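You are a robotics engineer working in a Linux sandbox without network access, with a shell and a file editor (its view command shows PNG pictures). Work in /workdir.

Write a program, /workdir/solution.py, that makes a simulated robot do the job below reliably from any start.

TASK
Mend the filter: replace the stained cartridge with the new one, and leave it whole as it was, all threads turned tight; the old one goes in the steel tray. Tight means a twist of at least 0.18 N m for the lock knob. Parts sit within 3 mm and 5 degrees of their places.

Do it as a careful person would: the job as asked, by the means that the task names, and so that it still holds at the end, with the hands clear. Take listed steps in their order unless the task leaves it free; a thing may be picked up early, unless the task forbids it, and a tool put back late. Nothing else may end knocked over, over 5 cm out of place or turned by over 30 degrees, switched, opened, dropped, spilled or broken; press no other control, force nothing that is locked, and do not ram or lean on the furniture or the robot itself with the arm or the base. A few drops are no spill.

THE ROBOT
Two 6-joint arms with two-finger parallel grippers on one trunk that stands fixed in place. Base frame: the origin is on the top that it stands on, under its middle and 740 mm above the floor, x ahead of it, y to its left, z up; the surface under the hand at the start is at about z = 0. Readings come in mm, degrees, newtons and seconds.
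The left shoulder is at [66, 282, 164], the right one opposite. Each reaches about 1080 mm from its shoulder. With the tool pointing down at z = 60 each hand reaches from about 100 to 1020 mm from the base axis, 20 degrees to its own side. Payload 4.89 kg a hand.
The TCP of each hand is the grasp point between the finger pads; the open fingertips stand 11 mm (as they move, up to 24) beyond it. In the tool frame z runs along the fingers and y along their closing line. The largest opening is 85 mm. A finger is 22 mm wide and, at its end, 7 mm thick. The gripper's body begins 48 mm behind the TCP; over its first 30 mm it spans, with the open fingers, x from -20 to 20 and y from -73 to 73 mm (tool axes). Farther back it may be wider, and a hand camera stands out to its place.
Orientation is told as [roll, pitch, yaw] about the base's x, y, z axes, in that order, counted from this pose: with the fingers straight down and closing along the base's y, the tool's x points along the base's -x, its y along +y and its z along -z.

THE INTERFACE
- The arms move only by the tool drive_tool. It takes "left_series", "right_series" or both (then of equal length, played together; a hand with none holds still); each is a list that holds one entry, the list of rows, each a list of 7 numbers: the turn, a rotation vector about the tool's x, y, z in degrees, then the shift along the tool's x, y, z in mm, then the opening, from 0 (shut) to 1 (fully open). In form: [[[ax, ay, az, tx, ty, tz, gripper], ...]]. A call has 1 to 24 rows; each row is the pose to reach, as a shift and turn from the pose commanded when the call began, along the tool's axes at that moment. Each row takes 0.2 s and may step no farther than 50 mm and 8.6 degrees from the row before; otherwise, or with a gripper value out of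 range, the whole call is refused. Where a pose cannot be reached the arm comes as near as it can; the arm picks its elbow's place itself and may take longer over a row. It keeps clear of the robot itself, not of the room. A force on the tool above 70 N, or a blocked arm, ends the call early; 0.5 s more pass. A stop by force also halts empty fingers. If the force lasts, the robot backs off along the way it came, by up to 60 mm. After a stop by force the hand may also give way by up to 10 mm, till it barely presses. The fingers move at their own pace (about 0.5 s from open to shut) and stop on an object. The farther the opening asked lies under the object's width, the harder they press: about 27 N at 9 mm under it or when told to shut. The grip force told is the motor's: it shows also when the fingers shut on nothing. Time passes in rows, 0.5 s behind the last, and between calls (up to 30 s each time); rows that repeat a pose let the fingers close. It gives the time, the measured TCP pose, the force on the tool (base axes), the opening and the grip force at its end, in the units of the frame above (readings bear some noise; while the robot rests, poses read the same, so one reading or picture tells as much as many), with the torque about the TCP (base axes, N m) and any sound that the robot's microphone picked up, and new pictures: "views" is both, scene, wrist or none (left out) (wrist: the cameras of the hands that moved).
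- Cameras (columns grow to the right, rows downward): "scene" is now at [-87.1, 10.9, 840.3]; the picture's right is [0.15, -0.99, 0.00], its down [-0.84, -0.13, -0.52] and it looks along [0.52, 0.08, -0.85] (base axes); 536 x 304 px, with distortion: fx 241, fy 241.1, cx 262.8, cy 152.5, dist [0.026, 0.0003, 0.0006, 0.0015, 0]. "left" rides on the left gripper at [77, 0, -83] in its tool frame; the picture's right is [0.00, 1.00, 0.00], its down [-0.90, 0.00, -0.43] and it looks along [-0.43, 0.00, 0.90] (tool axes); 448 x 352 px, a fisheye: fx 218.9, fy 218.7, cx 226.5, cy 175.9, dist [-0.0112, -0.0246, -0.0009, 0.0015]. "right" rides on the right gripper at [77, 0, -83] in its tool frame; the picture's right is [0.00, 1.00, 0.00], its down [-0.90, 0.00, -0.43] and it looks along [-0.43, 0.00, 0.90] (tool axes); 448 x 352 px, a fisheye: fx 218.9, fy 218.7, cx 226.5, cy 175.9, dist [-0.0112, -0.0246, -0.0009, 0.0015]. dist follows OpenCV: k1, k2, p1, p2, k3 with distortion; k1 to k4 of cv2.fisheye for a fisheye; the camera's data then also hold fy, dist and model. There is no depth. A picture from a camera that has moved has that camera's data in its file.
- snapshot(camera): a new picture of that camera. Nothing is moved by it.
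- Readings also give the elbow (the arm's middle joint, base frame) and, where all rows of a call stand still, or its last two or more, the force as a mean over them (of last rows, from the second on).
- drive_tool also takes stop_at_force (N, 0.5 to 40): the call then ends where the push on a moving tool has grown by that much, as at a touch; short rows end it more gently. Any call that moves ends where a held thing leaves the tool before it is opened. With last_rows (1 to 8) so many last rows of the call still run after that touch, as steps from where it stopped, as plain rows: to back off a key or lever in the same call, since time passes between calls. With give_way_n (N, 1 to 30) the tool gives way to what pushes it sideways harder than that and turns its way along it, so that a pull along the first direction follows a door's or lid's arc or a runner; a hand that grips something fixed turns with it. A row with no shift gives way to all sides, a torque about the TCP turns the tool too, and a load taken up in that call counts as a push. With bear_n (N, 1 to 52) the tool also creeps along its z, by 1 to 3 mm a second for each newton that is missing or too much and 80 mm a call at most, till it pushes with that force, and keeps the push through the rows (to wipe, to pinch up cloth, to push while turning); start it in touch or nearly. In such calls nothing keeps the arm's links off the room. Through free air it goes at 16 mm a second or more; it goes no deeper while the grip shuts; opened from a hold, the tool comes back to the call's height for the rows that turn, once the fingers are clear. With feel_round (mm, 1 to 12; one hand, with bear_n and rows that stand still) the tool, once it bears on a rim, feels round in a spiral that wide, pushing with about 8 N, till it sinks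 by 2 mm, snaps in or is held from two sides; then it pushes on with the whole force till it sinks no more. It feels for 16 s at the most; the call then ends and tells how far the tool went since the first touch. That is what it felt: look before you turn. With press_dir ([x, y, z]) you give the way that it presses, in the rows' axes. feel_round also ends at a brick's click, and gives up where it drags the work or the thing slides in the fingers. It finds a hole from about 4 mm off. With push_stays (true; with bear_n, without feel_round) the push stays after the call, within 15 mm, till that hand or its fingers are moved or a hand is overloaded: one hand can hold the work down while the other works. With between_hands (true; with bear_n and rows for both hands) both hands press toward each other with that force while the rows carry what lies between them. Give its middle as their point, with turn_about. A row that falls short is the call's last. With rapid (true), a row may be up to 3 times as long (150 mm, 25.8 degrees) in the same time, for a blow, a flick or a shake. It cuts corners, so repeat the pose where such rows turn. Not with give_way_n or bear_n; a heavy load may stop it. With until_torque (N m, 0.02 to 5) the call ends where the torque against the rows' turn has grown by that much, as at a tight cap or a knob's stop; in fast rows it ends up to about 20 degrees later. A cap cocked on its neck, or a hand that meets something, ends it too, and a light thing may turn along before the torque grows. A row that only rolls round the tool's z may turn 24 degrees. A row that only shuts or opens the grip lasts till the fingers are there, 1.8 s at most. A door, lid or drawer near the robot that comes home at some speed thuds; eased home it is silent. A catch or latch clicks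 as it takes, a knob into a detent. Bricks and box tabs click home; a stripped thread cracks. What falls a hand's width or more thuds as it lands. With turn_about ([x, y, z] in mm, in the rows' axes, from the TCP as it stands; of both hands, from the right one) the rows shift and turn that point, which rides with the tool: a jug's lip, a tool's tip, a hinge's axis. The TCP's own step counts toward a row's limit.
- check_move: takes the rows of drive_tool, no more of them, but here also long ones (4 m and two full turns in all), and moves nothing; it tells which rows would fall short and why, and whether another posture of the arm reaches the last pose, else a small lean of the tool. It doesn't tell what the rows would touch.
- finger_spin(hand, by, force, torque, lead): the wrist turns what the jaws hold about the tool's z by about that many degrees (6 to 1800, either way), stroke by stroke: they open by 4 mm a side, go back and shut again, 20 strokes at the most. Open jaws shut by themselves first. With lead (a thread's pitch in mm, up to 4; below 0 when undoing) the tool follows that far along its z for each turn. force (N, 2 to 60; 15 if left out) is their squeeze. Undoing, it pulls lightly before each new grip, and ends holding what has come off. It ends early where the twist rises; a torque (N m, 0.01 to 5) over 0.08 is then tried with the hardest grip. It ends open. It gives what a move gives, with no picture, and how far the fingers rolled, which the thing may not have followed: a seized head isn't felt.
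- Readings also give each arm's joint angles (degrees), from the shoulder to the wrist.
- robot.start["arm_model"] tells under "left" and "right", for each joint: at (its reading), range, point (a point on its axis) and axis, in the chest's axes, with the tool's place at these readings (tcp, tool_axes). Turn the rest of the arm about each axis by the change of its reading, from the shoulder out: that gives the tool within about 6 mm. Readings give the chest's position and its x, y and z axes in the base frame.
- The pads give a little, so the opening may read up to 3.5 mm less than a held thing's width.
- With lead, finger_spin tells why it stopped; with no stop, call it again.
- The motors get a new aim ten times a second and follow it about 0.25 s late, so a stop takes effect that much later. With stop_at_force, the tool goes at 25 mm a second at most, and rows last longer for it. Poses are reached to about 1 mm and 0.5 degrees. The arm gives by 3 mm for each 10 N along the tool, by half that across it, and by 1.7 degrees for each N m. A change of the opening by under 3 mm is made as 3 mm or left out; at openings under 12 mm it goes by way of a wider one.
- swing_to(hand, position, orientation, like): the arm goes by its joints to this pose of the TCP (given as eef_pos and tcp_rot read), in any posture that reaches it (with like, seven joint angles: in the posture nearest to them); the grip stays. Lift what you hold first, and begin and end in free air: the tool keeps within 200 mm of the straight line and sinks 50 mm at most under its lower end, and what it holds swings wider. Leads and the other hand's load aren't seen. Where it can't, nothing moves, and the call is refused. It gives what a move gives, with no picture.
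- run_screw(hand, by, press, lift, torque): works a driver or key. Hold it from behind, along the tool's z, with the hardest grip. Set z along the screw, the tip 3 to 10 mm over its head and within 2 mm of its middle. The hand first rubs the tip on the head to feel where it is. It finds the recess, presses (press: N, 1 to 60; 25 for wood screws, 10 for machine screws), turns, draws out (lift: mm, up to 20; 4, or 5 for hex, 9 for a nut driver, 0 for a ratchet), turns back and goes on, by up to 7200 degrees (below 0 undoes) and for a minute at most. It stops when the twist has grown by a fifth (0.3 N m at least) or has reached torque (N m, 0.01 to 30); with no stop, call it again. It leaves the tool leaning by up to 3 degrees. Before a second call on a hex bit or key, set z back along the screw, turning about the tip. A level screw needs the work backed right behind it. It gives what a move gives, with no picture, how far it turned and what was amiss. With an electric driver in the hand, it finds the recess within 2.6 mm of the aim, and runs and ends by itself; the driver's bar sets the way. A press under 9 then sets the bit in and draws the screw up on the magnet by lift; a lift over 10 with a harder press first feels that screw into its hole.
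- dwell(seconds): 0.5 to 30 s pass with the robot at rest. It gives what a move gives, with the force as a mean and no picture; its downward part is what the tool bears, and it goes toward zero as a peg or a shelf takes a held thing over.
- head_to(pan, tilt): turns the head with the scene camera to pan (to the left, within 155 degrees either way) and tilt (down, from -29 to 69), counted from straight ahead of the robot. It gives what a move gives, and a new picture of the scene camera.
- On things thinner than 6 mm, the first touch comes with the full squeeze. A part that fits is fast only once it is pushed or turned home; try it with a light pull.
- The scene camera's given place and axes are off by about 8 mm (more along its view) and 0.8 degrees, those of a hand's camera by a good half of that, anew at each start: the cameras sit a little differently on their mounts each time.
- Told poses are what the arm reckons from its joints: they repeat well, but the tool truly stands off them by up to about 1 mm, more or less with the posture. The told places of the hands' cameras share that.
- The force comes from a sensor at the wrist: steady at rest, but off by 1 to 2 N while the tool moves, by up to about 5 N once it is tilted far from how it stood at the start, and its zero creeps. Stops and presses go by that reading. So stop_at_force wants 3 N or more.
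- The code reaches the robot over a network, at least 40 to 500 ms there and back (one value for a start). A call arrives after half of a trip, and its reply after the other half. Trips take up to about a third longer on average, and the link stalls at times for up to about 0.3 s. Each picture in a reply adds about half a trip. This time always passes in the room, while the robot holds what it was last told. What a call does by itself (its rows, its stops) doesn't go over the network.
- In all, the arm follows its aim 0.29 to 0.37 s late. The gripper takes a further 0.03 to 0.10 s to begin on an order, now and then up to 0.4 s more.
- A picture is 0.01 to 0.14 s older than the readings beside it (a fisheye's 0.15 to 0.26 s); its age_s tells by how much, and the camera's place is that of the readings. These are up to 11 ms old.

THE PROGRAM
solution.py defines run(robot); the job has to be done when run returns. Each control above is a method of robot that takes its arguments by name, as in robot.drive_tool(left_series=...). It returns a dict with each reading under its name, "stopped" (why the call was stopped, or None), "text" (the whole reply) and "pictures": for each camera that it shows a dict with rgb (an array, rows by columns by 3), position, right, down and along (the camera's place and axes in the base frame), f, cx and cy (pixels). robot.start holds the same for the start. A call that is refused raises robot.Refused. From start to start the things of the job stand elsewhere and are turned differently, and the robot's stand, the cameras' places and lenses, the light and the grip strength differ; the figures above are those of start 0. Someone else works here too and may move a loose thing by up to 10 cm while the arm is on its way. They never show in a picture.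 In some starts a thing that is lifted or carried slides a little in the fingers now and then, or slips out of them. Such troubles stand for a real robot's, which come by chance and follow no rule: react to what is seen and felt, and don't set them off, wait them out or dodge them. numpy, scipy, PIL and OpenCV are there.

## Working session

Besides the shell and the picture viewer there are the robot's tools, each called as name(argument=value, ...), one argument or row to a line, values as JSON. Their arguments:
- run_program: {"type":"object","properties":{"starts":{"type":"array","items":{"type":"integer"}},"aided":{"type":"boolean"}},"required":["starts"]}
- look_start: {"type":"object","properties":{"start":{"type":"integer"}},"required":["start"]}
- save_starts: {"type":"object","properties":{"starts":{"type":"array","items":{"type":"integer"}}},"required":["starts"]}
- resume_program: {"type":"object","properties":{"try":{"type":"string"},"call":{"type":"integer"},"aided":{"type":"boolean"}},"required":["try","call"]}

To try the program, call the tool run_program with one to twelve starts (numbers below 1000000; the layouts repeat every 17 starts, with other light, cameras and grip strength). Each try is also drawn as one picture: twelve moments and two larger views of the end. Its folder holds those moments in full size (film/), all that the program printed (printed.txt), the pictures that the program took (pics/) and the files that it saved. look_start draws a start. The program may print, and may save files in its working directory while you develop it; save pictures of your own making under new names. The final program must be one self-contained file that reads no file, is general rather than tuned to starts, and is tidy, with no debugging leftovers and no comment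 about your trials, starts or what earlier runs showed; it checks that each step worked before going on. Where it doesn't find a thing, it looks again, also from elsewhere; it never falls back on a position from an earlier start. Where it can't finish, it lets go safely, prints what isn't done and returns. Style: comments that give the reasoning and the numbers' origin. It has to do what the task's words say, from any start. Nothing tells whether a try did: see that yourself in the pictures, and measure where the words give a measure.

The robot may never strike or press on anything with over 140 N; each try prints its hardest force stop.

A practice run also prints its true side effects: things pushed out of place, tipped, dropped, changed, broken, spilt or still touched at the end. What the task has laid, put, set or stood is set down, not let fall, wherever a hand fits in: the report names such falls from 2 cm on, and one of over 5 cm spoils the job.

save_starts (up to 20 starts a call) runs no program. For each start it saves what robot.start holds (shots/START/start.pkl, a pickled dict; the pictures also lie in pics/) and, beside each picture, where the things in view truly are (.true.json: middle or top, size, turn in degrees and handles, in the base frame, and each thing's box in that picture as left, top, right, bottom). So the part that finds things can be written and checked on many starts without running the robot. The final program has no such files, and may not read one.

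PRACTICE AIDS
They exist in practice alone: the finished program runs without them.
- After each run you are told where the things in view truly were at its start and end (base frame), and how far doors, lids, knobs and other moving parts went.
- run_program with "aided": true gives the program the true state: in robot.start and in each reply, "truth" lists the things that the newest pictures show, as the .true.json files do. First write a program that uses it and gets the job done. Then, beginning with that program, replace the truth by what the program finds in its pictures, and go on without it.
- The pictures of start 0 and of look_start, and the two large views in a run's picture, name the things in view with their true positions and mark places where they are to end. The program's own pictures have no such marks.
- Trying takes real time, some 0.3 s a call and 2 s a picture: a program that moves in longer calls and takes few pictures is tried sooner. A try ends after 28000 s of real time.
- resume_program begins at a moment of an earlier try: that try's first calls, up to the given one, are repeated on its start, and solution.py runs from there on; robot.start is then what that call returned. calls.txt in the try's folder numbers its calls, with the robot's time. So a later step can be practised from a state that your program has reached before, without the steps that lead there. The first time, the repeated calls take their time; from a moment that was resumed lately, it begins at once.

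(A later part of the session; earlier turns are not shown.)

```bash
cd /workdir && cat src/d_hand.py
```

```text
# --------------------------------------------------------------------------------- moving

def tool_axes(yaw, lean=0.0, roll=0.0):
    """A lean tips the wrist toward the bearing yaw, which brings the camera over the fingers."""
    return Rotation.from_euler("xyz", [roll, lean, yaw], degrees=True).as_matrix() @ np.diag([-1.0, 1.0, -1.0])


Pose = namedtuple("Pose", "place yaw lean opening")


class Hand:
    """One arm. Rows count from the commanded pose, which the robot doesn't tell, so that is
    kept here as aim. Its yaw isn't wrapped: the wrist has under a full turn of travel."""

    ROLL = 162  # of the wrist's 175 degrees to either side

    def __init__(self, robot, side):
        self.robot, self.side, self.sign = robot, side, 1 if side == "left" else -1
        first_joint = robot.start["arm_model"][side]["point"][0]
        self.base = (robot.start["chest position"] + first_joint @ np.array(robot.start["chest axes"]))[:2]
        self.holds, self.heard = None, ""
        self.read(robot.start)
        self.aim = Pose(self.place, 0.0, 0.0, 85.0)
        self.resync()

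    def read(self, reply):
        def reading(name):
            return np.array(reply[f"{self.side}_{name}"], float)

        self.place, self.force, self.width = reading("eef_pos"), reading("contact_force"), reading("grip_width")
        self.twist, self.pictures = reading("moment")[2], reply.get("pictures")
        self.heard += "".join(line for line in reply["text"].splitlines() if line.startswith("heard"))
        roll, lean, yaw = reading("tcp_rot")
        joints = reading("joint angles")
        rough = self.sign * (joints[-1] - joints[0])
        self.axes, self.yaw, self.lean = tool_axes(yaw, lean, roll), rough + wrap(yaw - rough), lean

    def resync(self, turn=True):
        """Take the commanded pose from the readings; the arm gives by 0.3 mm a newton along
        the tool and by half that across it."""
        give = self.axes @ ([0.15, 0.15, 0.3] * (self.force @ self.axes))
        self.aim = self.aim._replace(place=self.place - give)
        if turn:
            lean = self.lean if abs(self.lean - self.aim.lean) > 4 else self.aim.lean
            self.aim, self.aim_axes = self.aim._replace(yaw=self.yaw, lean=lean), self.axes

    def middle_yaw(self, place):
        """The yaw at which the wrist is in the middle of its travel, with the tool over place.
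        The wrist stands 133 mm beside the plane of the arm."""
        x, y = place[:2] - self.base
        return np.degrees(np.arctan2(y, x) + self.sign * np.arcsin(min(1, 133.3 / np.hypot(x, y))))

    def wrist_points(self, pose):
        """Points under the wrist's links, which come low when the hand leans. By the arm's model
        they run from 242 behind the TCP for 100 mm in the arm's plane, then 127 square to that."""
        along = tool_axes(pose.yaw, pose.lean)[:, 2]
        last = pose.place - 242 * along
        square = at(heading(self.middle_yaw(last) + 90), 0)
        link = np.cross(square, along)
        middle = last + 100 * link / np.linalg.norm(link)
        first = middle + 127 * self.sign * square
        line = np.vstack([np.linspace(last, middle, 3), np.linspace(middle, first, 4)])
        return (line[:, None] + box((-50, 50), (-50, 50), (-65, 0), 50)).reshape(-1, 3)

    def reachable_yaw(self, yaw, place, most=ROLL):
        middle = self.middle_yaw(place)
        return middle + np.clip(wrap(yaw - middle), -most, most)

    def outside(self, places, radius=270):
        """Places moved out from the arm's base to where the upright tool reaches them."""
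        places = np.array(places, float)
        stretch = np.maximum(1, radius / apart(places, self.base))[..., None]
        places[..., :2] = self.base + (places[..., :2] - self.base) * stretch
        return places

    def line(self, start, end, step):
        """Poses from start to end, within a row's limits and not cutting close by the arm's base."""
        turn = np.hypot(end.yaw - start.yaw, end.lean - start.lean)
        count = int(max(1, np.ceil(np.linalg.norm(end.place - start.place) / step), np.ceil(turn / 8)))
        radius = min(270, apart(start.place, self.base), apart(end.place, self.base))
        while True:
            places = self.outside(np.linspace(start.place, end.place, count + 1), radius)
            if np.linalg.norm(np.diff(places, axis=0), axis=1).max() < 48:
                break
            count += 1
        yaws, leans = np.linspace(start.yaw, end.yaw, count + 1), np.linspace(start.lean, end.lean, count + 1)
        return [Pose(*pose, end.opening) for pose in zip(places, yaws, leans)][1:]

    def series(self, rows):
        return {f"{self.side}_series": [[[float(value) for value in row] for row in rows]]}

    def rows(self, poses):
        turns = Rotation.from_matrix([self.aim_axes.T @ tool_axes(pose.yaw, pose.lean) for pose in poses])
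        return [[*turn, *(pose.place - self.aim.place) @ self.aim_axes, min(1, pose.opening / 85)]
                for turn, pose in zip(turns.as_rotvec(degrees=True), poses)]

    def can_reach(self, *ends):
        poses = [self.aim]
        for end in ends:
            poses += self.line(poses[-1], end, 45)
        poses = poses[::-1][::len(poses) // 24 + 1][::-1]
        return "fall short" not in self.robot.check_move(**self.series(self.rows(poses)))["text"]

    def drive(self, rows, end, **options):
        """One call, which should bring the hand to end. False if something stopped it on the way."""
        reply = self.robot.drive_tool(**self.series(rows), **options)
        self.read(reply)
        shifted = np.any(end.place != self.aim.place)
        self.aim, self.aim_axes = end, tool_axes(end.yaw, end.lean)
        stopped = reply["stopped"]
        turned_off = np.degrees(Rotation.from_matrix(self.axes.T @ self.aim_axes).magnitude())
        short = "bear_n" not in options and (np.linalg.norm(self.place - end.place) > 10 or turned_off > 4)
        sprung = turned_off > 1.5 and not self.holds  # a wrist that was wound up turns back as it lets go
        if stopped or short or sprung or "bear_n" in options:
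            self.resync(turn=turned_off > 0.5)
        elif shifted and np.linalg.norm(self.force) < 3:  # keeps aim from drifting off the true command
            self.aim = end._replace(place=end.place + 0.35 * (self.place - end.place))
        if self.holds and self.width < 2 * self.holds.radius - 6:  # the pads give by 3.5 at most
            part, self.holds = self.holds, None
            raise Amiss(f"the {part.name} slipped out of the fingers")
        if stopped and not options:
            raise Trouble(f"the {self.side} arm was stopped ({stopped})")
        if short and not stopped:
            raise Amiss(f"the {self.side} arm fell short of its aim")
        return not stopped

    def move(self, place=None, step=45, rest=0, stop_at_force=None, **changes):
        """Go straight to a pose; what isn't named stays. False if it touched something first."""
        end = self.aim._replace(place=self.aim.place if place is None else np.array(place, float), **changes)
        poses = self.line(self.aim, end, step) + [end] * rest
        options = {"stop_at_force": stop_at_force} if stop_at_force else {}
        return all(self.drive(self.rows(batch), batch[-1], **options)
                   for batch in (poses[i:i + 24] for i in range(0, len(poses), 24)))

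    def to_height(self, z, **how):
        return self.move(at(self.aim.place, z), **how)

    def lower(self, z, step=10):
        """Go down by feel; False if it touched. 4.5 N is clear of the sensor's 2 N in motion."""
        return z > self.aim.place[2] or self.to_height(z, stop_at_force=4.5, step=step)

    def touch(self, due, beyond):
        """Go down till it touches, in slow short rows near the height due. False if it doesn't."""
        return not (self.lower(due + 4) and self.lower(due - beyond, step=1.5))

    def settle(self, place):
        """In free air, nudge the hand till it is within its joints' half millimetre of play."""
        for _ in range(3):
            self.move(place)
            if apart(self.place, place) < 0.55:
                return

    def roll(self, by, pitch=0.0, step=23, **options):
        """Turn the upright tool counterclockwise, rising as a thread of that pitch would."""
        turns = np.linspace(0, by, int(np.ceil(abs(by) / step)) + 1)[1:]
        rows = [[0, 0, -turn, 0, 0, -pitch * turn / 360, min(1, self.aim.opening / 85)] for turn in turns]
        end = self.aim._replace(place=self.aim.place + [0, 0, pitch * by / 360], yaw=self.aim.yaw + by)
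        return not rows or self.drive(rows, end, **options)

    def bear(self, force, **options):
        """Push along the fingers with this force, for some 3 s."""
        self.drive(self.rows([self.aim] * 14), self.aim, bear_n=force, **options)

    def open(self, opening):
        self.holds = None
        self.move(opening=min(opening, 85))

    def grip(self, part, widest=None):
        """Shut the fingers and tell whether they stopped on something of the part's width."""
        self.move(opening=0, rest=1)
        self.holds = part if 2 * part.radius - 4 < self.width < 2 * (widest or part.radius) + 4 else None
        return self.holds is part

    def pull(self):
        """Tell whether the held thing is fast: if it is, 3 mm of pull take about 8 N."""
        place, force = self.aim.place, self.force[2]
        self.move(place + [0, 0, 3])
        fast = self.force[2] < force - 3
        self.move(place)
        return fast

    def picture(self):
        """A still row comes first, as the arm lags and a picture is older than its readings."""
        self.drive(self.rows([self.aim]), self.aim, views="wrist")
        return self.pictures[self.side]
```

```bash
cd /workdir && cat src/e_job.py
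```

```text
def grasp_at(point, part, yaw, lean):
    """The pose that brings the fingertips to point, or their lower corner if the hand leans.
    A finger is 22 wide; the opening leaves 11 mm of room to each side of the part."""
    across, _, along = tool_axes(yaw, lean).T
    place = point - fingertip(2 * part.radius) * along + 11 * np.sign(lean) * across
    return Pose(place, yaw, lean, min(2 * part.radius + 22, 85))


def grasp_standing(part, foot=np.zeros(3), yaw=0, lean=0):
    return grasp_at(foot + [0, 0, part.grip[1 if lean else 0]], part, yaw, lean)


def depth(part, lean=0):
    """The TCP's height over the foot of a part in its grip."""
    return grasp_standing(part, lean=lean).place[2]


def carrying(part, lean=0):
    """The TCP's height at which a part in its grip passes over all of the kit."""
    return CARRY + depth(part, abs(lean))


def under(middle):
    """Where the fingertips go to hold a fallen part: well under its middle, but off the bench."""
    return at(middle, max(middle[2] - 14, 3))


def turning_hold(part):
    """How far from its foot a lying part is held to stand it up: the fingers' upper corner then
    comes to where they grip a standing part."""
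    return part.grip[1] + 10


def stand_off(grasp):
    """Where the hand takes its last look at a part, the fingers still clear of it: over it or,
    leaning, beside it."""
    return grasp.place + (at(70 * np.sign(grasp.lean) * heading(grasp.yaw), 0) if grasp.lean else [0, 0, 36])


# -------------------------------------------------------------------------------- the job

class Job:
    # Round the filter. The camera rides 77 behind the TCP and the gripper hides what lies far
    # ahead, so the first six see all the bench within reach. The others are for a second look.
    LOOKOUTS = [(120, 220), (120, 0), (120, -220), (-20, -200), (-20, 0), (-20, 200),
                (50, 340), (50, 110), (50, -110), (50, -300)]

    def __init__(self, robot):
        self.robot = robot
        self.hands = [Hand(robot, "left"), Hand(robot, "right")]
        self.hand = self.hands[0]
        self.calibration = Calibration()
        self.on_rod = {part: part.seat for part in (OLD, COLLAR, HOUSING, KNOB)}  # the heights of their feet
        self.places = {}                # of the other parts: the middles of their feet
        self.axis = self.tray = self.bench = None
        self.home_yaw = 0.0             # keeps the fingers and the camera away from the spout
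        self.off_centre = 0.0           # the held part's bore, along the tool's x
        self.as_gripped = None          # its picture just after the grip, and its bore in that

    # Looking about

    def travel(self, place, z, yaw=None, **changes):
        """Rise to z if the hand is lower, then cross to place."""
        hand = self.hand
        step = GENTLY if hand.holds else 45
        if hand.aim.place[2] < z - 1:
            hand.to_height(z, step=step)
        yaw = hand.reachable_yaw(self.home_yaw if yaw is None else yaw, place)
        hand.move(at(place, z), step, yaw=yaw, **changes)

    def look(self):
        return View(self.hand.picture(), self.calibration.mount)

    def look_from(self, place, z=LOOKOUT):
        self.travel(self.hand.outside(place), z, 0, lean=0, opening=85)
        return self.look()

    def close_views(self, part, place):
        """Look from three sides, from close by where the hand has room for that."""
        place, heights = self.hand.outside(place), (max(part.height, 2 * part.widest) + 45, TRAVEL + 50)
        for yaw in self.home_yaw + np.array([0, 120, 240]):
            levels = ([Pose(at(place, z), yaw + turn, 0, 85) for turn in (-30, 0, 30)] for z in heights)
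            pose = first_of(self.choose(poses, least=20) for poses in levels)
            if pose:
                self.travel(place, max(pose.place[2], TRAVEL), pose.yaw)
                self.hand.lower(pose.place[2])
                yield self.look()

    def make_room(self, place, gap):
        """The idle hand steps aside, by no more than the gap, as a wall may be near."""
        idle, = (hand for hand in self.hands if hand is not self.hand)
        x, y, z = idle.aim.place
        aside = idle.sign * min(idle.sign * place[1] + gap, abs(idle.base[1]))
        if idle.sign * (aside - y) > 0:
            idle.move(idle.outside([x, aside, max(z, LOOKOUT)]))

    def find_filter(self):
        """Look down on each lead in the first pictures, then along the bench."""
        grid = Grid((150, -950), (600, 950), 3)

        def leads(view):
            return grid.peaks(filter_score(view, grid), 0.4, 60)

        first = [lead for picture in self.robot.start["pictures"].values() for lead in leads(View(picture))]
        side = 1 if self.robot.start["head pan, tilt"][0] >= 0 else -1
        stations = [place for _, place in sorted(first, key=lambda lead: -lead[0])]
        stations += [np.array([360.0, side * y]) for y in (450, 150, 750, -150, -450, -750)]
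        while stations:
            station = stations.pop(0)
            stations = [place for place in stations if apart(place, station) > 40]
            self.hand = min(self.hands, key=lambda hand: apart(hand.base, station))
            self.make_room(station, 300)
            view = self.look_from(station)
            for score, place in leads(view):
                self.axis = fit_knob(view, place, top_of(KNOB)) if score > 0.5 else None
                if self.axis is not None and apart(self.axis, station) < 60:
                    self.calibration.add(KNOB, view, at(self.axis, top_of(KNOB)), 1.5)
                    return
                if self.axis is not None:
                    stations.insert(0, self.axis)
        raise Trouble("the filter isn't to be seen")

    def calibrate(self, mark, z, sight, error):
        """Look at one mark from four sides; sight finds it in a view."""
        hand = self.hand
        middle = hand.middle_yaw(hand.place)
        for turn in (135, 45, -45, -135):
            if hand.can_reach(hand.aim._replace(yaw=middle + turn)):
                hand.roll(middle + turn - hand.aim.yaw)
                view = self.look()
                place = sight(view)
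                if place is not None:
                    self.calibration.add(mark, view, at(place, z), error)
        self.calibration.solve()

    def survey(self):
        """Find the filter's axis and spout, the tray, the new cartridge and the free bench."""
        self.find_filter()
        self.make_room(self.axis, 490)  # the parts stand up to 250 from the filter, and a wrist is wide
        self.travel(self.axis, top_of(KNOB) + 100)
        self.calibrate(KNOB, top_of(KNOB), lambda view: fit_knob(view, self.axis, top_of(KNOB)), 0.5)
        self.axis = self.calibration.marks[KNOB][:2]
        views = []
        for offset in self.LOOKOUTS:
            views.append(self.look_from(self.axis + offset))
            if len(views) >= 6:
                self.home_yaw = spout_bearing(views, self.axis)
                self.bench = Bench(self.axis, self.home_yaw)
                if self.spot_tray(views) and self.spot(NEW, views, self.axis, 450):
                    self.bench.map_rest(views)
                    return
        raise Trouble("the steel tray or the new cartridge isn't to be seen")

    def spot_tray(self, views, empty=True):
        """A score of 0.4 asks for each of the four walls to show over nearly half its length."""
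        near, reach = (self.axis, [300, 480]) if self.tray is None else (self.tray, [200, 200])
        score, place, turn = find_tray(views, Grid(near - reach, near + reach, 3), empty)
        if score > 0.4:
            self.tray = place
            self.bench.set_tray(place, turn)
        return score > 0.4

    def in_tray(self, place):
        """Whether a cartridge with its middle there is wholly in the tray. One that leans on a
        wall or stands outside it is farther from the tray's middle than this."""
        return apart(place, self.tray) < TRAY_HALF - 20

    def floor(self, place):
        return TRAY_FLOOR if apart(place, self.tray) < TRAY_HALF else 0

    def note(self, part, place):
        self.on_rod.pop(part, None)
        self.places[part] = at(place, self.floor(place))
        self.bench.set_part(part, place[:2])

    def forget(self, part):
        self.places.pop(part, None)
        self.bench.things.pop(part, None)

    def spot(self, part, views, near, reach):
        """Note the place that the views agree on best, if they show the part at all. The
        leaflets show pictures of the parts, so only places on the bench count."""
        hits = [(score, place) for view in views for score, place in find_upright(view, part, near[:2], reach)
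                if apart(place, self.axis) > 60 and self.bench.is_ground(place)]
        if hits:
            scores, places = map(np.array, zip(*hits))
            weights = max(scores * (apart(places[:, None], places) < 15), key=sum)
            self.note(part, weights @ places / weights.sum())
        return bool(hits)

    def locate(self, part):
        """Look where the part was last, and 100 mm round it in case it was moved. The spout
        may hide its bore from one side."""
        last = self.places[part]
        if not (self.spot(part, [self.look_from(last, TRAVEL + part.height)], last, 130)
                or self.spot(part, list(self.close_views(part, last)), last, 130)):
            self.forget(part)
            raise Amiss(f"the {part.name} isn't standing where it was")

    # Parts on the bench

    def choose(self, poses, part=None, least=8):
        """The best of these poses that the hand can reach with this much room to spare, or None.
        It comes straight down to the stand-off of a pose, and on from there to the part. With the
        part in its grip it has to get higher than without."""
        hand, options = self.hand, []
        for pose in poses:
            pose = pose._replace(yaw=hand.reachable_yaw(pose.yaw, pose.place, 180))
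            body = hand_points(pose.opening) @ tool_axes(pose.yaw, pose.lean).T
            if pose.lean:
                body = np.vstack([body, hand.wrist_points(pose) - pose.place])
            way = [at(stand_off(pose), TRAVEL), stand_off(pose), pose.place]
            swept = np.vstack([np.linspace(*way[:2], 7), np.linspace(*way[1:], 3)[1:]])[:, None] + body
            room = self.bench.clearance(swept, without=part).min()
            if room > least and abs(pose.yaw - hand.middle_yaw(pose.place)) < hand.ROLL:
                merit = min(room, 25) - abs(pose.lean) - abs(wrap(pose.yaw - self.home_yaw)) / 30
                options.append((merit, pose, way))
        for _, pose, way in sorted(options, key=lambda option: -option[0]):
            way[0] = at(way[0], max(TRAVEL, carrying(part, pose.lean) if part else 0))
            if hand.can_reach(*[pose._replace(place=place, opening=0) for place in way]):
                return pose
        return None

    def plan(self, part, foot, *leans, least=8):
        """The pose for gripping a part that stands with its foot at this place, or None."""
        poses = [grasp_standing(part, foot, self.home_yaw + turn, lean)
                 for lean in leans for turn in range(0, 360, 15)]
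        return self.choose(poses, part, least)

    def come_to(self, grasp):
        """Come to the stand-off by feel. False if the hand touches something on the way down."""
        self.travel(stand_off(grasp), TRAVEL, grasp.yaw, lean=grasp.lean, opening=grasp.opening)
        return self.hand.lower(stand_off(grasp)[2])

    def back_off(self, grasp):
        self.hand.move(stand_off(grasp))
        self.hand.to_height(TRAVEL)

    def lift(self, part, grasp):
        hand = self.hand
        if grasp.lean:  # out sideways, just off the bench
            hand.to_height(grasp.place[2] + 8)
            hand.move(stand_off(grasp) + [0, 0, 8], step=GENTLY)
        hand.to_height(carrying(part, grasp.lean), step=GENTLY)

    def approach(self, part, grasp):
        """Gives the part's bore as seen from the stand-off, or None."""
        foot = self.places[part]
        return find_bore(self.look(), part, foot[:2], 12, foot[2]) if self.come_to(grasp) else None

    def close_in(self, part, grasp):
        """Come in by feel and grip. False, with the hand up again, if the part isn't there."""
        hand, floor, bore = self.hand, self.places[part][2], self.approach(part, grasp)
        if bore is None:
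            hand.to_height(TRAVEL)
            return False
        grasp = grasp_standing(part, at(bore, floor), grasp.yaw, grasp.lean)
        hand.move(stand_off(grasp))
        if hand.move(grasp.place, step=10, stop_at_force=4.5):
            if hand.grip(part):
                if grasp.lean:
                    return True
                view = self.look()
                gripped = fit_hole(view, part, hand.place, floor + part.height)
                if gripped is not None and apart(gripped, hand.place) < 4:
                    self.off_centre = (bore - hand.place[:2]) @ hand.axes[:2, 0]
                    self.as_gripped = view.picture, gripped, floor + part.height
                    return True
            hand.open(grasp.opening)
        self.back_off(grasp)
        return False

    def pick(self, part):
        """Take a part from the bench and lift it to the carrying height. The hand leans only
        where it can't come from above: under the spout, or close to the arm's own base."""
        for _ in range(3):
            self.locate(part)
            foot = self.places[part]
            grasp = (self.plan(part, foot, 0) or self.plan(part, foot, 30, 42, 55)
                     or self.plan(part, foot, 0, 20, 30, 42, least=2))
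            if grasp is None:
                raise Trouble(f"no way to grip the {part.name} is clear")
            if self.close_in(part, grasp):
                self.forget(part)
                return self.lift(part, grasp)
        self.forget(part)
        raise Amiss(f"the {part.name} can't be gripped as it stands")

    def put(self, pose, slack):
        """Bring the held part to rest by feel, let go and stand off. False, with the part lifted
        again, if it doesn't come to rest within slack of the pose's height."""
        hand, carry, z = self.hand, self.hand.aim.place[2], pose.place[2]
        aside = stand_off(pose) if pose.lean else pose.place
        self.travel(aside, carry, pose.yaw, lean=pose.lean)
        if (hand.lower(z + slack) and hand.move(at(pose.place, z + slack), stop_at_force=4.5)
                and hand.touch(z, beyond=slack)):
            hand.open(pose.opening)
            hand.move(stand_off(pose), GENTLY)
            return True
        hand.move(at(aside, max(hand.place[2], z + slack) + 10), GENTLY)
        hand.to_height(carry, step=GENTLY)
        return False

    def set_down(self, part, foot):
        """Stand the held part at this place, if the hand has room there, and see that it stands.
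        It may have slid by 12 mm in the fingers."""
< truncated lines 309-429 >
...art, least / 2)

        places = self.free_places(part._replace(widest=max(part.widest, part.height / 2)), enough=130)
        yaws = self.home_yaw + np.arange(0, 360, 15)
        try:
            self.lift(part, grasp)
            for least, place in product((14, 8, 3), places):
                pose = first_of(release(at(place, height + 4), yaw, least) for yaw in yaws)
                if pose and self.put(pose, slack=16):
                    return self.travel(place, TRAVEL, pose.yaw, lean=0)
            raise Trouble(f"there is no room to stand the {part.name} up")
        finally:
            if self.hand.holds:  # it goes back to where it lay
                self.put(grasp, slack=16)

    def turn_over(self, part, middle, top, least):
        """Grip a part with the hand leaning one way and let go with it leaning the other way: one
        that lies comes to stand, one on its head (top is None) comes to lie. The part settles by
        itself through the last 14 degrees. False if the hand has no room for that."""
        if top is None:
            along, holds = part.widest, [(middle, bearing) for bearing in range(0, 360, 15)]
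        else:
            along = turning_hold(part)
            ends = (top, -top) if part in (OLD, NEW) else (top,)  # a cartridge's ends are alike
            holds = [(middle + (along - part.height / 2) * end, bearing_of(end)) for end in ends]
        grasp = self.choose([grasp_at(under(hold), part, bearing + flip, lean) for hold, bearing in holds
                             for flip, lean in ((0, TURN_LEAN), (180, -TURN_LEAN))], part, least)
        if grasp:
            self.shift_fallen(part, grasp, max(along - 14, 3), -grasp.lean)
        return bool(grasp)

    def move_out(self, part, middle, top):
        """Take a fallen part to free bench as it lies, by its sides or, if it has rolled against
        something, by its ends. The fingers square it up from as much as 30 degrees. False if
        the hand has no room for that."""
        bearing = 0 if top is None else bearing_of(top)
        sides, ends = part._replace(radius=part.widest + 4), part._replace(radius=part.height / 2)
        leans = (0,) if part is HOUSING else (0, 22, -22, TURN_LEAN, -TURN_LEAN)  # the palm would meet the housing
        square, askew = ([grasp_at(under(middle), sides, bearing + turn, lean) for turn in turns for lean in leans]
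                         for turns in (range(0, 360, 15 if top is None else 180), (-30, 30, 150, 210)))
        if part in (OLD, NEW):
            square += [grasp_at(under(middle), ends, bearing + turn, 0) for turn in (-90, 90)]
        poses = square if part is HOUSING else square + askew  # the housing all but fills the open fingers
        grasp = self.choose(poses, part) or self.choose(poses, part, least=1) or self.choose(askew, part, least=1)
        if grasp:
            self.shift_fallen(part, grasp, under(middle)[2], grasp.lean, 90 * round((bearing - grasp.yaw) / 90))
        return bool(grasp)

    def unhook(self):
        """A housing that falls a little off centre hangs askew on the rod's tip, its top some 12 mm
        over that. Grip its neck square to the way it leans, so that it can swing, and park it."""
        hand, floor = self.hand, ROD_TIP + 12 - HOUSING.height
        for _, neck in find_upright(self.look_from(self.axis, 300), HOUSING, self.axis, 45, floor)[:1]:
            turn = wrap(2 * (bearing_of(neck - self.axis) - self.home_yaw)) / 2
            self.travel(neck, TRAVEL, self.home_yaw + turn, opening=72)
            hand.lower(floor + depth(HOUSING))
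            if hand.grip(HOUSING, 25) and hand.to_height(carrying(HOUSING), stop_at_force=20):
                del self.on_rod[HOUSING]
                return self.park(HOUSING)
        raise Amiss("the housing hangs on the rod")

    def stand_up(self, part, near):
        """Look anew after each move. Once the part is on the freest bench, less room must do."""
        for least in [8] + 11 * [2]:
            for middle, top in self.search(part, near):
                fallen = top is not None or self.on_its_head(part, middle)
                if fallen is False:
                    return self.note(part, middle)
                if (fallen and self.turn_over(part, middle, top, least)) or self.move_out(part, middle, top):
                    break
                if part is OLD and self.in_tray(middle):  # out of the fingers' reach, but where it belongs
                    return
            else:
                raise Trouble(f"the fallen {part.name} is nowhere that the hand can get at it")
            near = self.hand.place
        raise Trouble(f"the {part.name} can't be stood up")

    # Parts on the rod

    def feel_for(self, part):
        """With a fingertip to each side of the rod, feel whether the part is on it, and how high."""
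        hand, gap = self.hand, 16
        self.travel(self.axis, TRAVEL, lean=0, opening=gap)
        self.on_rod.pop(part, None)
        if hand.touch(top_of(part) + fingertip(gap), beyond=8):
            self.on_rod[part] = hand.place[2] - fingertip(gap) - part.height
        hand.to_height(TRAVEL)

    def grip_on_rod(self, part):
        hand, z = self.hand, max(self.on_rod[part] + depth(part), PALM_ON_ROD + 2)
        self.travel(self.axis, TRAVEL, lean=0, opening=grasp_standing(part).opening)
        if hand.touch(z, beyond=0) or not hand.grip(part):
            raise Amiss(f"the {part.name} isn't on the rod as it should be")

    def regrip_knob(self, turn):
        """Grip the knob anew, with the wrist this far from the middle of its travel. Gives
        the twist that the sensor reads with nothing in the hand."""
        hand = self.hand
        hand.open(46)
        hand.roll(hand.middle_yaw(self.axis) + turn - hand.aim.yaw)
        zero = hand.twist
        if not hand.grip(KNOB):
            raise Amiss("the lock knob isn't between the fingers")
        return zero

    def centre_on_knob(self):
        """The arm gives, so a grip on the fixed knob draws the TCP onto the axis along the
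        closing line. Two grips square to each other fix the axis better than the camera does."""
        hand = self.hand
        for turn in (0, -90):
            self.regrip_knob(turn)
            closing = hand.axes[:2, 1]
            self.axis = self.axis + closing * ((hand.place[:2] - self.axis) @ closing)
        hand.open(46)
        hand.move(at(self.axis, hand.aim.place[2]))

    def unscrew(self):
        """The thread has about seven turns."""
        hand = self.hand
        for _ in range(12):
            self.regrip_knob(-hand.ROLL)
            hand.roll(2 * hand.ROLL, PITCH)
            if not hand.pull():
                return
        raise Trouble("the lock knob doesn't come off")

    def take_off(self, part):
        self.grip_on_rod(part)
        if part is KNOB:
            if self.on_rod[part] < part.seat + part.short / 2:
                self.centre_on_knob()
            self.unscrew()
        if not self.hand.to_height(carrying(part), stop_at_force=35):  # more than a push fit holds
            raise Amiss(f"the {part.name} sticks")
        del self.on_rod[part]

    def remove(self, part):
        if part in self.on_rod:
            self.take_off(part)
            self.park(part)
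        else:
            self.bring_out(part)

    def calibrate_on(self, part):
        """The housing's black bore in white is the sharpest mark there is."""
        self.bring_out(part)
        grasp = self.plan(part, self.places[part], 0, least=2)
        bore = grasp and self.approach(part, grasp)
        if bore is None:
            self.forget(part)
            raise Amiss(f"the {part.name} isn't standing where it was")
        self.calibrate(part, part.height, lambda view: find_bore(view, part, bore, 8), 0.1)

    def discard(self, part):
        """Stand the old cartridge in the tray and see that it is in there."""
        if part in self.on_rod:
            self.take_off(part)
        elif part in self.places:
            self.pick(part)
        else:
            return print(f"The {part.name} has toppled in the tray and is left lying there.")
        if not self.set_down(part, at(self.tray, TRAY_FLOOR)):
            self.park(part)
        views = [self.look_from(self.tray + offset) for offset in ((40, -90), (40, 90))]
        if not self.spot_tray(views, empty=False):
            views += [self.look_from(self.axis + offset) for offset in self.LOOKOUTS]
            if not self.spot_tray(views, empty=False):
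                raise Trouble("the steel tray isn't to be seen any more")
        if not self.in_tray(self.places[part]):
            raise Amiss(f"the {part.name} isn't in the tray")

    def hold_over_rod(self, part):
        """Bring the bore over the rod's tip, and see that the part hasn't slid in the fingers."""
        hand = self.hand
        self.travel(self.axis, carrying(part))
        picture, bore, z = self.as_gripped
        now = fit_hole(View(dict(picture, rgb=hand.picture()["rgb"]), self.calibration.mount), part, bore, z)
        if now is None or apart(now, bore) > 0.8:  # the bores leave 1 mm round the rod
            raise Amiss(f"the {part.name} slid in the fingers")
        aim = at(self.axis - self.off_centre * hand.axes[:2, 0], ROD_TIP + depth(part) + 4)
        if hand.lower(aim[2]):
            hand.settle(aim)

    def slide_down(self, part):
        """Lower the part along the rod to where it rests. Where it catches, feel round."""
        hand, due = self.hand, part.seat + part.short + depth(part)
        for _ in range(3):
            if hand.lower(due + 4):
                hand.touch(due, beyond=min(3, due - PALM_ON_ROD - 0.5))
                return
            hand.bear(10, feel_round=4)
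        raise Amiss(f"the {part.name} doesn't go down the rod")

    def snap_home(self):
        """Push fits take 6 to 30 N. The collar snaps as it goes home and pops as it comes out."""
        hand = self.hand
        for force in (26, 38):
            hand.bear(force)
            hand.to_height(hand.place[2] + 0.5)
            if hand.heard.rfind("snap") > hand.heard.rfind("pop"):
                return

    def tighten(self):
        """Turn on in small steps till the knob has borne the twist twice. The reading swings to and
        fro within what the thread bears, so it errs on the safe side. False if it still turns freely."""
        hand = self.hand
        zero, borne = self.regrip_knob(60), 0
        for _ in range(24):
            hand.roll(-5, PITCH)
            borne += abs(hand.twist - zero) >= TIGHT
            if borne == 2:
                return True
        return False

    def screw_on(self):
        """Start the thread under a light push, and try it with a pull. It runs with 0.05 N m;
        a rise by twice that tells that the knob has landed."""
        hand, taken = self.hand, False
        for stroke in range(16):
            self.regrip_knob(hand.ROLL)
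            if not taken:
                hand.to_height(hand.place[2] - 1)
            landed = not hand.roll(-2 * hand.ROLL, PITCH, step=14, until_torque=0.1)
            taken = taken or hand.pull()
            if not taken and stroke == 2:
                hand.to_height(carrying(KNOB))
                raise Amiss("the lock knob's thread doesn't take")
            if taken and landed and self.tighten():
                return
        raise Trouble("the lock knob doesn't get tight")

    def install(self, part):
        hand = self.hand
        if part in self.on_rod:
            self.grip_on_rod(part)
        else:
            self.pick(part)
            if hand.aim.lean:
                self.park(part)
                self.pick(part)
            self.hold_over_rod(part)
        self.slide_down(part)
        if part is COLLAR:
            self.snap_home()
        if part is KNOB:
            self.screw_on()
        hand.open(grasp_standing(part).opening)
        self.feel_for(part)
        if part not in self.on_rod:
            raise Amiss(f"the {part.name} isn't on the rod")
        if self.on_rod[part] > part.seat + 2:
            self.take_off(part)
            raise Amiss(f"the {part.name} didn't go home")

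    # When something is amiss

    def let_go(self):
        """Leave what is held on the rod if it is on there, else on the bench, and rise clear."""
        hand, part = self.hand, self.hand.holds
        if part:
            rest = depth(part, hand.aim.lean)
            if apart(hand.place, self.axis) < 10 and hand.place[2] - rest < ROD_TIP - 6:
                hand.lower(max(part.seat + rest, PALM_ON_ROD + 2))
            else:
                hand.to_height(carrying(part, hand.aim.lean))
                self.park(part)
        hand.open(hand.width + 22)
        hand.to_height(max(hand.place[2], TRAVEL))

    def recover(self, part):
        """Find out where a part has got to, and stand it up if it fell over."""
        near = self.hand.place
        self.let_go()
        if part not in self.places:
            if part is not NEW or OLD not in self.on_rod:
                self.feel_for(part)
            if part not in self.on_rod:
                self.stand_up(part, near)
            elif part is HOUSING and self.on_rod[part] + part.height > ROD_TIP - 5:
                self.unhook()

    def attempt(self, step, part):
        for tries in range(8):
            try:
                if tries and part:
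                    self.recover(part)
                return step(part) if part else step()
            except Amiss as mishap:
                print(f"Trying again: {mishap}.")
        raise Trouble("it keeps going amiss")


def run(robot):
    job = Job(robot)
    steps = [("find the filter, the tray and the new cartridge", job.survey, None),
             ("get at the new cartridge", job.bring_out, NEW),
             ("take off the lock knob", job.remove, KNOB),
             ("take off the housing", job.remove, HOUSING),
             ("check the camera on the housing", job.calibrate_on, HOUSING),
             ("take off the sealing collar", job.remove, COLLAR),
             ("put the stained cartridge in the steel tray", job.discard, OLD),
             ("put in the new cartridge", job.install, NEW),
             ("press on the sealing collar", job.install, COLLAR),
             ("put on the housing", job.install, HOUSING),
             ("screw the lock knob tight", job.install, KNOB)]
    try:
        while steps:
            job.attempt(*steps[0][1:])
            steps.pop(0)
        print("Done: the filter is whole and tight, with the new cartridge in it and the old one in the tray.")
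    except Exception as trouble:  # whatever the cause, the hand is to end empty and clear
        print(f"Stopped: {trouble}. Not done: {'; '.join(name for name, *_ in steps)}.")
        try:
            job.let_go()
        except Exception as further:
            print(f"The hand isn't clear: {further}.")
```

```bash
cd /workdir && sed -n 305,435p src/e_job.py
```

```text
    def set_down(self, part, foot):
        """Stand the held part at this place, if the hand has room there, and see that it stands.
        It may have slid by 12 mm in the fingers."""
        pose = self.plan(part, foot, self.hand.aim.lean)
        if not pose or not self.put(pose, slack=12):
            return False
        bore = find_bore(self.look(), part, foot[:2], 15, foot[2])
        if bore is None:
            raise Amiss(f"the {part.name} doesn't stand where it was set down")
        self.note(part, bore)
        return True

    def free_places(self, part, enough=70):
        """Places near the filter with room for a part, the best first. 70 mm are enough for an
        upright hand; 350 from the arm's base leaves it within reach even if someone moves it."""
        grid = self.bench.grid
        room = self.bench.clearance(at(grid.xy, 0), without=part) - part.widest
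        reach = apart(grid.xy, self.hand.base)
        merit = 200 + np.minimum(room, enough) - 0.15 * (apart(grid.xy, self.axis) + np.maximum(350 - reach, 0))
        usable = (room > 15) & (reach > 270) & (apart(grid.xy, (0, 0)) > 250)  # off the arm's base and the trunk
        usable &= apart(grid.xy, self.tray) > TRAY_HALF                        # the tray is to stay free
        return [at(place, 0) for _, place in grid.peaks(merit * usable, 1, 40, most=10)]

    def park(self, part):
        for place in self.free_places(part):
            if (not self.hand.aim.lean or self.plan(part, place, 0)) and self.set_down(part, place):
                return
        raise Trouble(f"there is no room to put the {part.name} down")

    def bring_out(self, part):
        """Only an upright hand puts a part on the rod, so one that it can't get at is moved first.
        So is one that has fallen into the tray."""
        if self.floor(self.places[part]) or not self.plan(part, self.places[part], 0):
            self.pick(part)
            self.park(part)

    # Parts that have fallen

    def vacant(self, part, places):
        """Whether the part's middle could be over these places: nothing was there before."""
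        room = self.bench.from_things(at(places, part.widest))
        return (self.bench.from_rest(places) > -15) & (room > part.widest - 12)

    def lying_in(self, views, part, places):
        """The ways in which the part may lie at these places, each as its middle and the
        direction of its top. A likeness of 0.5 allows for half of it being hidden."""
        if part in (HOUSING, KNOB):  # the tray's steel gleams as white and as black as they are
            places = places[apart(places, self.tray) > TRAY_HALF + 10]
        for view in views:
            view.known = view.silhouette(self.bench.cylinders(), 5)
        for _ in range(3):
            score, middle, top = find_lying(views, part, places) if len(places) else (0, None, None)
            if score < 0.5:
                return
            ends = middle + np.array([[-0.4], [0.4]]) * part.height * top
            if self.vacant(part, middle) and self.bench.from_things(ends).min() > 8:
                yield middle, top
            places = places[apart(places, middle) > part.widest + 20]

    def leads(self, part, view):
        """The places where this view may show the part, and whether it seems to lie there."""
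        yield from [(place, False) for _, place in find_upright(view, part, view.eye[:2], 260)
                    if self.vacant(part, place)][:1]
        cells = self.bench.grid.xy[::2, ::2]
        covered = view.sample(view.lit & ~view.bare, at(cells, part.widest)) > 0.5
        cells = cells[covered & self.vacant(part, cells) & (apart(cells, view.eye) < 260)]
        yield from ((middle[:2], True) for middle, _ in self.lying_in([view], part, cells))

    def search(self, part, near):
        """Look for a part near a place, then all round, and make sure of each lead from other
        sides. Gives each find as the part's middle and, if it lies, the direction of its top."""
        for station in [near] + [self.axis + offset for offset in self.LOOKOUTS]:
            view = self.look_from(station, TRAVEL + part.height if station is near else LOOKOUT)
            self.bench.extend(view)
            for lead, lies in self.leads(part, view):
                views = list(self.close_views(part, lead))
                bores = [find_bore(close, part, lead, 20, self.floor(lead)) for close in views]
                bores = [bore for bore in bores if bore is not None]
                if 2 * len(bores) > len(views):
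                    yield at(np.median(bores, axis=0), part.height / 2), None
                elif lies and views:
                    round_lead = Grid(lead - 10, lead + 11, 5).xy.reshape(-1, 2)
                    yield from islice(self.lying_in(views + [view], part, round_lead), 1)

    def on_its_head(self, part, middle):
        """The knob and the collar show a bore at either end. With a fingertip to each side of the
        narrow end, the hand comes down farther if that end is up. None if it has no room to feel."""
        if part not in (KNOB, COLLAR):
            return False
        foot = at(middle, self.floor(middle))
        grasp = self.plan(part, foot, 0, least=2)
        if not grasp:
            return None
        start, end, radius, _ = min(part.shape, key=lambda stretch: stretch[2])
        gap = 2 * radius + 4
        level = foot[2] + part.height + fingertip(gap)
        self.travel(grasp.place, TRAVEL, grasp.yaw, lean=0, opening=gap)
        self.hand.touch(level, beyond=end - start)
        narrow_end_up = self.hand.place[2] < level - (end - start) / 2
        self.hand.to_height(TRAVEL)
        return bool(narrow_end_up) == (start == 0)

    def grip_fallen(self, part, grasp):
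        """Its width depends on how it rests, so anything between its least and its most will do."""
        hand = self.hand
        if self.come_to(grasp):
            hand.move(grasp.place, step=5, stop_at_force=4.5)
            if hand.grip(part, max(part.widest, part.height / 2)):
                return
            hand.open(grasp.opening)
            hand.move(stand_off(grasp))
        raise Amiss(f"the fallen {part.name} isn't between the fingers")

    def shift_fallen(self, part, grasp, height, lean, twist=0):
        """Take a fallen part to free bench and let go with this lean, the fingertips about this high.
        The leaning hand that is to stand it up, turned from this one by twist, needs room there too."""
        self.grip_fallen(part, grasp)
        opening = min(max(2 * part.widest, self.hand.width) + 16, 85)
        ahead = 0 if lean else turning_hold(part) - part.height / 2  # an upright hand holds the part's middle

        def release(point, yaw, least):
            turning = grasp_at(point + at(ahead * heading(yaw + twist), 0), part, yaw + twist, lean or TURN_LEAN)
            pose = grasp_at(point, part, yaw, lean)._replace(opening=opening)
            return self.choose([turning], part, least) and self.choose([pose], part, least / 2)

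        places = self.free_places(part._replace(widest=max(part.widest, part.height / 2)), enough=130)
        yaws = self.home_yaw + np.arange(0, 360, 15)
        try:
            self.lift(part, grasp)
            for least, place in product((14, 8, 3), places):
```

```bash
cd /workdir && cat src/a_head.py; cat dev/harness.py; cat dev/x_awk.py
```

```text
"""Mend a water filter: swap its stained cartridge for the new one.

The filter is a stack on an upright rod: cartridge, sealing collar (a push fit), housing and
lock knob (threaded). One hand takes the stack apart, stands the parts on free bench, puts the
old cartridge in the steel tray and builds the stack up again round the new one.

Each loose part has a black bore in the middle of its top. The hand camera finds that bore just
before each grip and again before the part goes on the rod; heights are found by touch. Each step
checks its outcome. If a part has been moved or has slipped, it is searched for, stood up if it
fell over, and the step is done again.

Lengths are in mm, angles in degrees, forces in N and torques in N m, all in the base frame.
"""

from collections import namedtuple
from functools import cached_property
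from itertools import islice, product

import cv2
import numpy as np
from scipy import ndimage
from scipy.optimize import least_squares, minimize
from scipy.spatial.transform import Rotation

# The kit, as measured on it.
#   colour: the map of View that shows its top;  radius: of the top, where it is gripped
#   widest, bore: radii;  seat: the height of its foot in the whole filter
#   short: how far over its seat it stops until it is screwed or pressed home
#   grip: how far over its foot the fingertips stop, with the hand upright and with it leaning.
#         They keep off the bench, the collar's flange and the housing's cap. A cartridge is
#         taken by its last 9 mm, as the rod stands 58 mm out of it and would meet the palm.
#   shape: its stretches from the foot up, each as (from, to, radius, how much of its colour it has).
#         The housing's ends show through its tube, so the tube comes first and the foot's hole last.
Part = namedtuple("Part", "name colour radius widest height bore seat short grip shape")
KNOB = Part("lock knob", "black", 16.5, 17, 18, 3.9, 150, 7.5, (3, 3), ((0, 4, 10, 1), (4, 18, 16.5, 1)))
COLLAR = Part("sealing collar", "blue", 15, 19, 18, 5.0, 107, 2, (6, 6), ((0, 4, 18.5, 1), (4, 18, 15, 1)))
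HOUSING = Part("housing", "pale", 21, 39, 126, 5.25, 24, 0, (111, 111),
               ((9, 101, 36, -1), (101, 110, 39, 1), (110, 126, 21, 1), (0, 9, 39, 1), (4, 5, 31, 0)))
OLD = Part("stained cartridge", "brown", 27, 27, 75, 5.3, 32, 0, (66.4, 40),
           ((0, 4, 27, 0.5), (4, 71, 26, 1), (71, 75, 27, 0.5)))
NEW = Part("new cartridge", "blue", 27, 27, 75, 5.3, 32, 0, (66.4, 40),
           ((0, 4, 27, 1), (4, 71, 26, 0), (71, 75, 27, 1)))
ROD_TIP = 165
PITCH = 1.25                # M8, right-handed
TRAY_HALF, TRAY_FLOOR, TRAY_RIM = 64, 4, 28

TIGHT = 0.32                # about twice the 0.18 asked for, so that it holds whatever the sensor errs
CARRY = ROD_TIP + 17        # height of a carried part's foot: room for it to slide in the fingers
TRAVEL = 240                # height of the empty hand: its fingertips pass over all of the kit
LOOKOUT = 390               # height for looking about: well over the leaflets, which are 265 high
GENTLY = 20                 # a row's length with a part in the hand: 100 mm a second
TURN_LEAN = 38              # the most that leaves the camera and the wrist room over the bench
PALM_ON_ROD = ROD_TIP - 48  # TCP height at which the palm meets the rod


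class Trouble(Exception):
    """The job can't go on."""


class Amiss(Trouble):
    """A step hasn't worked: its part is to be found, and the step done again."""


def ramp(x, low, high):
    """0 at low, 1 at high and even in between: a threshold with a soft edge."""
    return np.clip((x - low) / (high - low), 0, 1).astype(np.float32)


def heading(degrees):
    return np.stack([np.cos(np.radians(degrees)), np.sin(np.radians(degrees))], -1)


def bearing_of(direction):
    return np.degrees(np.arctan2(direction[1], direction[0]))


def wrap(degrees):
    return (degrees + 180) % 360 - 180


def at(xy, z):
    """Points at height z over the places xy."""
    xy = np.asarray(xy, float)[..., :2]
    return np.concatenate([xy, np.full(xy.shape[:-1] + (1,), float(z))], -1)


def apart(a, b):
    """The level distance between places."""
    return np.linalg.norm(np.asarray(a)[..., :2] - np.asarray(b)[..., :2], axis=-1)


def first_of(findings):
    return next((found for found in findings if found is not None), None)


def top_of(part):
    return part.seat + part.height


# ======================================================================= development harness
import pickle as _pk, sys as _sys, time as _time, builtins as _bi
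np.set_printoptions(precision=2, suppress=True, linewidth=200)
def _log(*a):
    with open('log.txt', 'a') as f: _bi.print(*a, file=f)
def print(*a):
    _bi.print(*a); _log('PRINT', *a)
_SKIP = {'drive', '<genexpr>', '_w', 'call', '<lambda>', '<listcomp>', 'attempt', 'run', '_chain', 'move', 'to_height'}
def _chain():
    f, out = _sys._getframe(1), []
    while f and f.f_code.co_name != 'run':
        if f.f_code.co_name not in _SKIP: out.append(f.f_code.co_name)
        f = f.f_back
    return '/'.join(out[::-1])
def _fmt(v):
    if isinstance(v, Part): return v.name
    if isinstance(v, (View, Grid, Job, Hand, Calibration, Bench)): return ''
    if isinstance(v, Pose): return f'Pose({v.place},{v.yaw:.0f},{v.lean:.0f},{v.opening:.0f})'
    if isinstance(v, np.ndarray) and v.size > 12: return f'<{len(v)}>'
    if isinstance(v, (list, tuple)): return '[' + ' '.join(x for x in map(_fmt, v) if x) + ']'
    if isinstance(v, (float, np.floating)): return f'{v:.2f}'
    if callable(v): return ''
    return str(v)
def _trace(fn):
    def _w(*a, **k):
        r = fn(*a, **k); _log('   #', fn.__name__, _fmt(a), '->', _fmt(r)); return r
    _w.__name__ = fn.__name__
    return _w
for _n in 'fit_hole fit_knob find_upright find_tray spout_bearing find_lying'.split(): globals()[_n] = _trace(globals()[_n])
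Job.plan = _trace(Job.plan); Job.note = _trace(Job.note)
def _after(cls, name, what):
    fn = getattr(cls, name)
    def _w(self, *a, **k):
        r = fn(self, *a, **k); _log('   ##', name, _fmt(a), what(self, *a), _fmt(r)); return r
    setattr(cls, name, _w)
_after(Calibration, 'solve', lambda s: f'{s.mount} {[_fmt(v) for v in s.marks.values()]} n={len(s.sightings)}')
_after(Job, 'centre_on_knob', lambda s: s.axis)
_after(Job, 'feel_for', lambda s, p: _fmt(s.on_rod.get(p, np.nan) - p.seat))
_after(Job, 'close_in', lambda s, *a: _fmt(s.off_centre))
_after(Job, 'on_its_head', lambda s, p, m: _tr(p))
_s0 = Job.search
def _search(self, part, near):
    for m, u in _s0(self, part, near):
        print('  found', part.name[:9], np.round(m), None if u is None else np.round(u, 1), _tr(part)); yield m, u
Job.search = _search
_after(Job, 'tighten', lambda s: s.hand.twist)
_after(Job, 'survey', lambda s: _pk.dump((s.bench.rest, s.bench.grid.xy, list(s.bench.things.values())), open('bench.pk', 'wb')))
_NAMES = ('lock knob', 'filter housing', 'sealing collar', 'stained cartridge', 'new cartridge', 'steel tray')
HOOK = None
_TRUTH = {}
def _tr(part):
    t = next((t for n, t in _TRUTH.items() if n.endswith(part.name)), None)
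    return t and f"TRUE {t['centre']} tilt {t.get('tilt')}"

_JOB = []
_after(Job, '__init__', lambda s, r: _JOB.append(s))
def _held(r, h):
    part = _JOB and _JOB[0].hand.holds
    for t in r.get('truth') or []:
        if part and t['name'].endswith(part.name):
            return f"HELD {part.name.split()[0]} {np.round(np.array(t['centre']) - r[h+'_eef_pos'], 1).tolist()} tilt {t.get('tilt')}"
    return ''
class _Proxy:
    def __init__(s, robot): s._r = robot; s.n = 0; s.calls = 0; s.fake = None; s.start = robot.start; s.Refused = robot.Refused
    def __getattr__(s, name):
        fn = getattr(s._r, name)
        def call(**k):
            where = _chain()
            if HOOK: HOOK(s, name, k, where)
            r = fn(**k); s.calls += 1
            if s.fake: r['stopped'] = s.fake; s.fake = None
            _TRUTH.update({t['name']: t for t in r.get('truth') or [] if t['name'] in _NAMES})
            h = 'right' if 'right_series' in k or k.get('hand') == 'right' else 'left'
            if name == 'check_move':
                _log(f'{s.calls:4d}', where, r['text'].replace('\n', ' | ')[:110]); return r
            st = r['stopped'] or ''
            if "row's line" in st: st = 'TOUCH'
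            more = [l for l in r['text'].split('\n') if l and not l.startswith(('left', 'right', 'chest', 'head', 't:', 'stop', 'pict', 'hardest'))]
            _log(f"{s.calls:4d} {where} t={r['t']} p={r[h+'_eef_pos']} r={r[h+'_tcp_rot']} F={r[h+'_contact_force']} M={r[h+'_moment'][2]} w={r[h+'_grip_width']} {st}", more or '', _held(r, h))
            for cam, pic in (r.get('pictures') or {}).items():
                s.n += 1; tag = f"{s.n:02d}_" + '-'.join(w for w in where.split('/') if w not in ('look', 'picture', 'look_from'))[-30:]
                _pk.dump(dict(pic=pic, p=np.array(r[h+'_eef_pos']), rot=r[h+'_tcp_rot'], w=r[h+'_grip_width'], truth=r.get('truth')), open(tag + '.pkl', 'wb'))
                _log('   PIC', tag, *[f"{t['name'].split()[0]}:{[int(c) for c in t['centre']]}{'/tilt%d' % t['tilt'] if t.get('tilt') else ''}" for t in r.get('truth') or [] if t['name'] in _NAMES])
            return r
        return call
_run = run
def run(robot):
    _run(_Proxy(robot))

# test only: leaves the knob and the collar in awkward places
def _leaving(name, which, where):
    fn, left = getattr(Job, name), [1]
    def _w(self, part, *a):
        spot = where(self) if part is which and left and not self.hand.aim.lean else None
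        if spot:
            left.pop(); hand = self.hand; place, yaw, lean, z = spot
            self.travel(place, TRAVEL, yaw, lean=lean); hand.lower(z); hand.open(2 * part.widest + 14)
            hand.to_height(TRAVEL); self.travel(hand.outside(place), TRAVEL, yaw, lean=0)
            raise Amiss(f'TEST left {part.name} at {np.round(place)}')
        return fn(self, part, *a)
    setattr(Job, name, _w)
def _by_base(j):
    b = 160 + int(abs(j.tray[0] + j.tray[1])) % 5 * 15
    return (j.axis + 83 * heading(b), b - 180, 0, 53) if j.axis[1] < 200 else None
_leaving('hold_over_rod', KNOB, _by_base)
_leaving('set_down', KNOB, lambda j: (np.array([-35., 632]), 115, 25, 34) if 400 < j.axis[1] < 550 else None)
_leaving('set_down', COLLAR, lambda j: (np.array([-40., 720]), 90, 0, 32) if 400 < j.axis[1] < 550 else (np.array([150., -170]), 0, 0, 32) if j.axis[1] < 200 else None)
```

```bash
cd /workdir && for s in 120 87 92; do echo == $s; cat runs/042_start$s/printed.txt | cut -c1-200; ls runs/042_start$s | head; done
```

```text
== 120
Trying again: the left arm fell short of its aim.
Trying again: the sealing collar slipped out of the fingers.
  found sealing c [260. 119.   9.] None TRUE [260.0, 119.0, 9.0] tilt 0
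Trying again: the housing slipped out of the fingers.
  found housing [ 433. -124.   63.] None TRUE [433.0, -123.0, 63.0] tilt 0
Trying again: TEST left lock knob at [280.  35.].
  found lock knob [281.  35.   9.] None TRUE [281.0, 36.0, 9.0] tilt 0
Trying again: the lock knob slipped out of the fingers.
  found lock knob [240. -95.   9.] None TRUE [240.0, -95.0, 9.0] tilt 0
Done: the filter is whole and tight, with the new cartridge in it and the old one in the tray.
01_survey-find_filter.pkl
02_survey-calibrate.pkl
03_survey-calibrate.pkl
04_survey-calibrate.pkl
05_survey-calibrate.pkl
06_survey.pkl
07_survey.pkl
08_survey.pkl
09_survey.pkl
10_survey.pkl
== 87
Trying again: the left arm fell short of its aim.
Trying again: the sealing collar slipped out of the fingers.
  found sealing c [ 289. -149.    9.] None TRUE [289.0, -150.0, 9.0] tilt 0
Trying again: TEST left lock knob at [277.  98.].
  found lock knob [276.  98.   9.] None TRUE [277.0, 97.0, 9.0] tilt 0
Trying again: the lock knob slipped out of the fingers.
  found lock knob [208. 117.   9.] None TRUE [208.0, 116.0, 9.0] tilt 0
Trying again: the lock knob slid in the fingers.
Done: the filter is whole and tight, with the new cartridge in it and the old one in the tray.
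01_survey-find_filter.pkl
02_survey-calibrate.pkl
03_survey-calibrate.pkl
04_survey-calibrate.pkl
05_survey-calibrate.pkl
06_survey.pkl
07_survey.pkl
08_survey.pkl
09_survey.pkl
10_survey.pkl
== 92
Trying again: TEST left lock knob at [-35. 632.].
  found lock knob [-30. 618.   9.] None TRUE [-30.0, 618.0, 9.0] tilt 0
Trying again: the lock knob slipped out of the fingers.
  found lock knob [115. 918.  16.] [-0.3 -1.   0. ] TRUE [-72.0, 417.0, 16.0] tilt 90
Trying again: the fallen lock knob isn't between the fingers.
Stopped: the fallen lock knob is nowhere that the hand can get at it. Not done: take off the lock knob; take off the housing; check the camera on the housing; take off the sealing collar; put the stai
01_survey-find_filter.pkl
02_survey-find_filter.pkl
03_survey-calibrate.pkl
04_survey-calibrate.pkl
05_survey-calibrate.pkl
06_survey-calibrate.pkl
07_survey.pkl
08_survey.pkl
09_survey.pkl
10_survey.pkl
```

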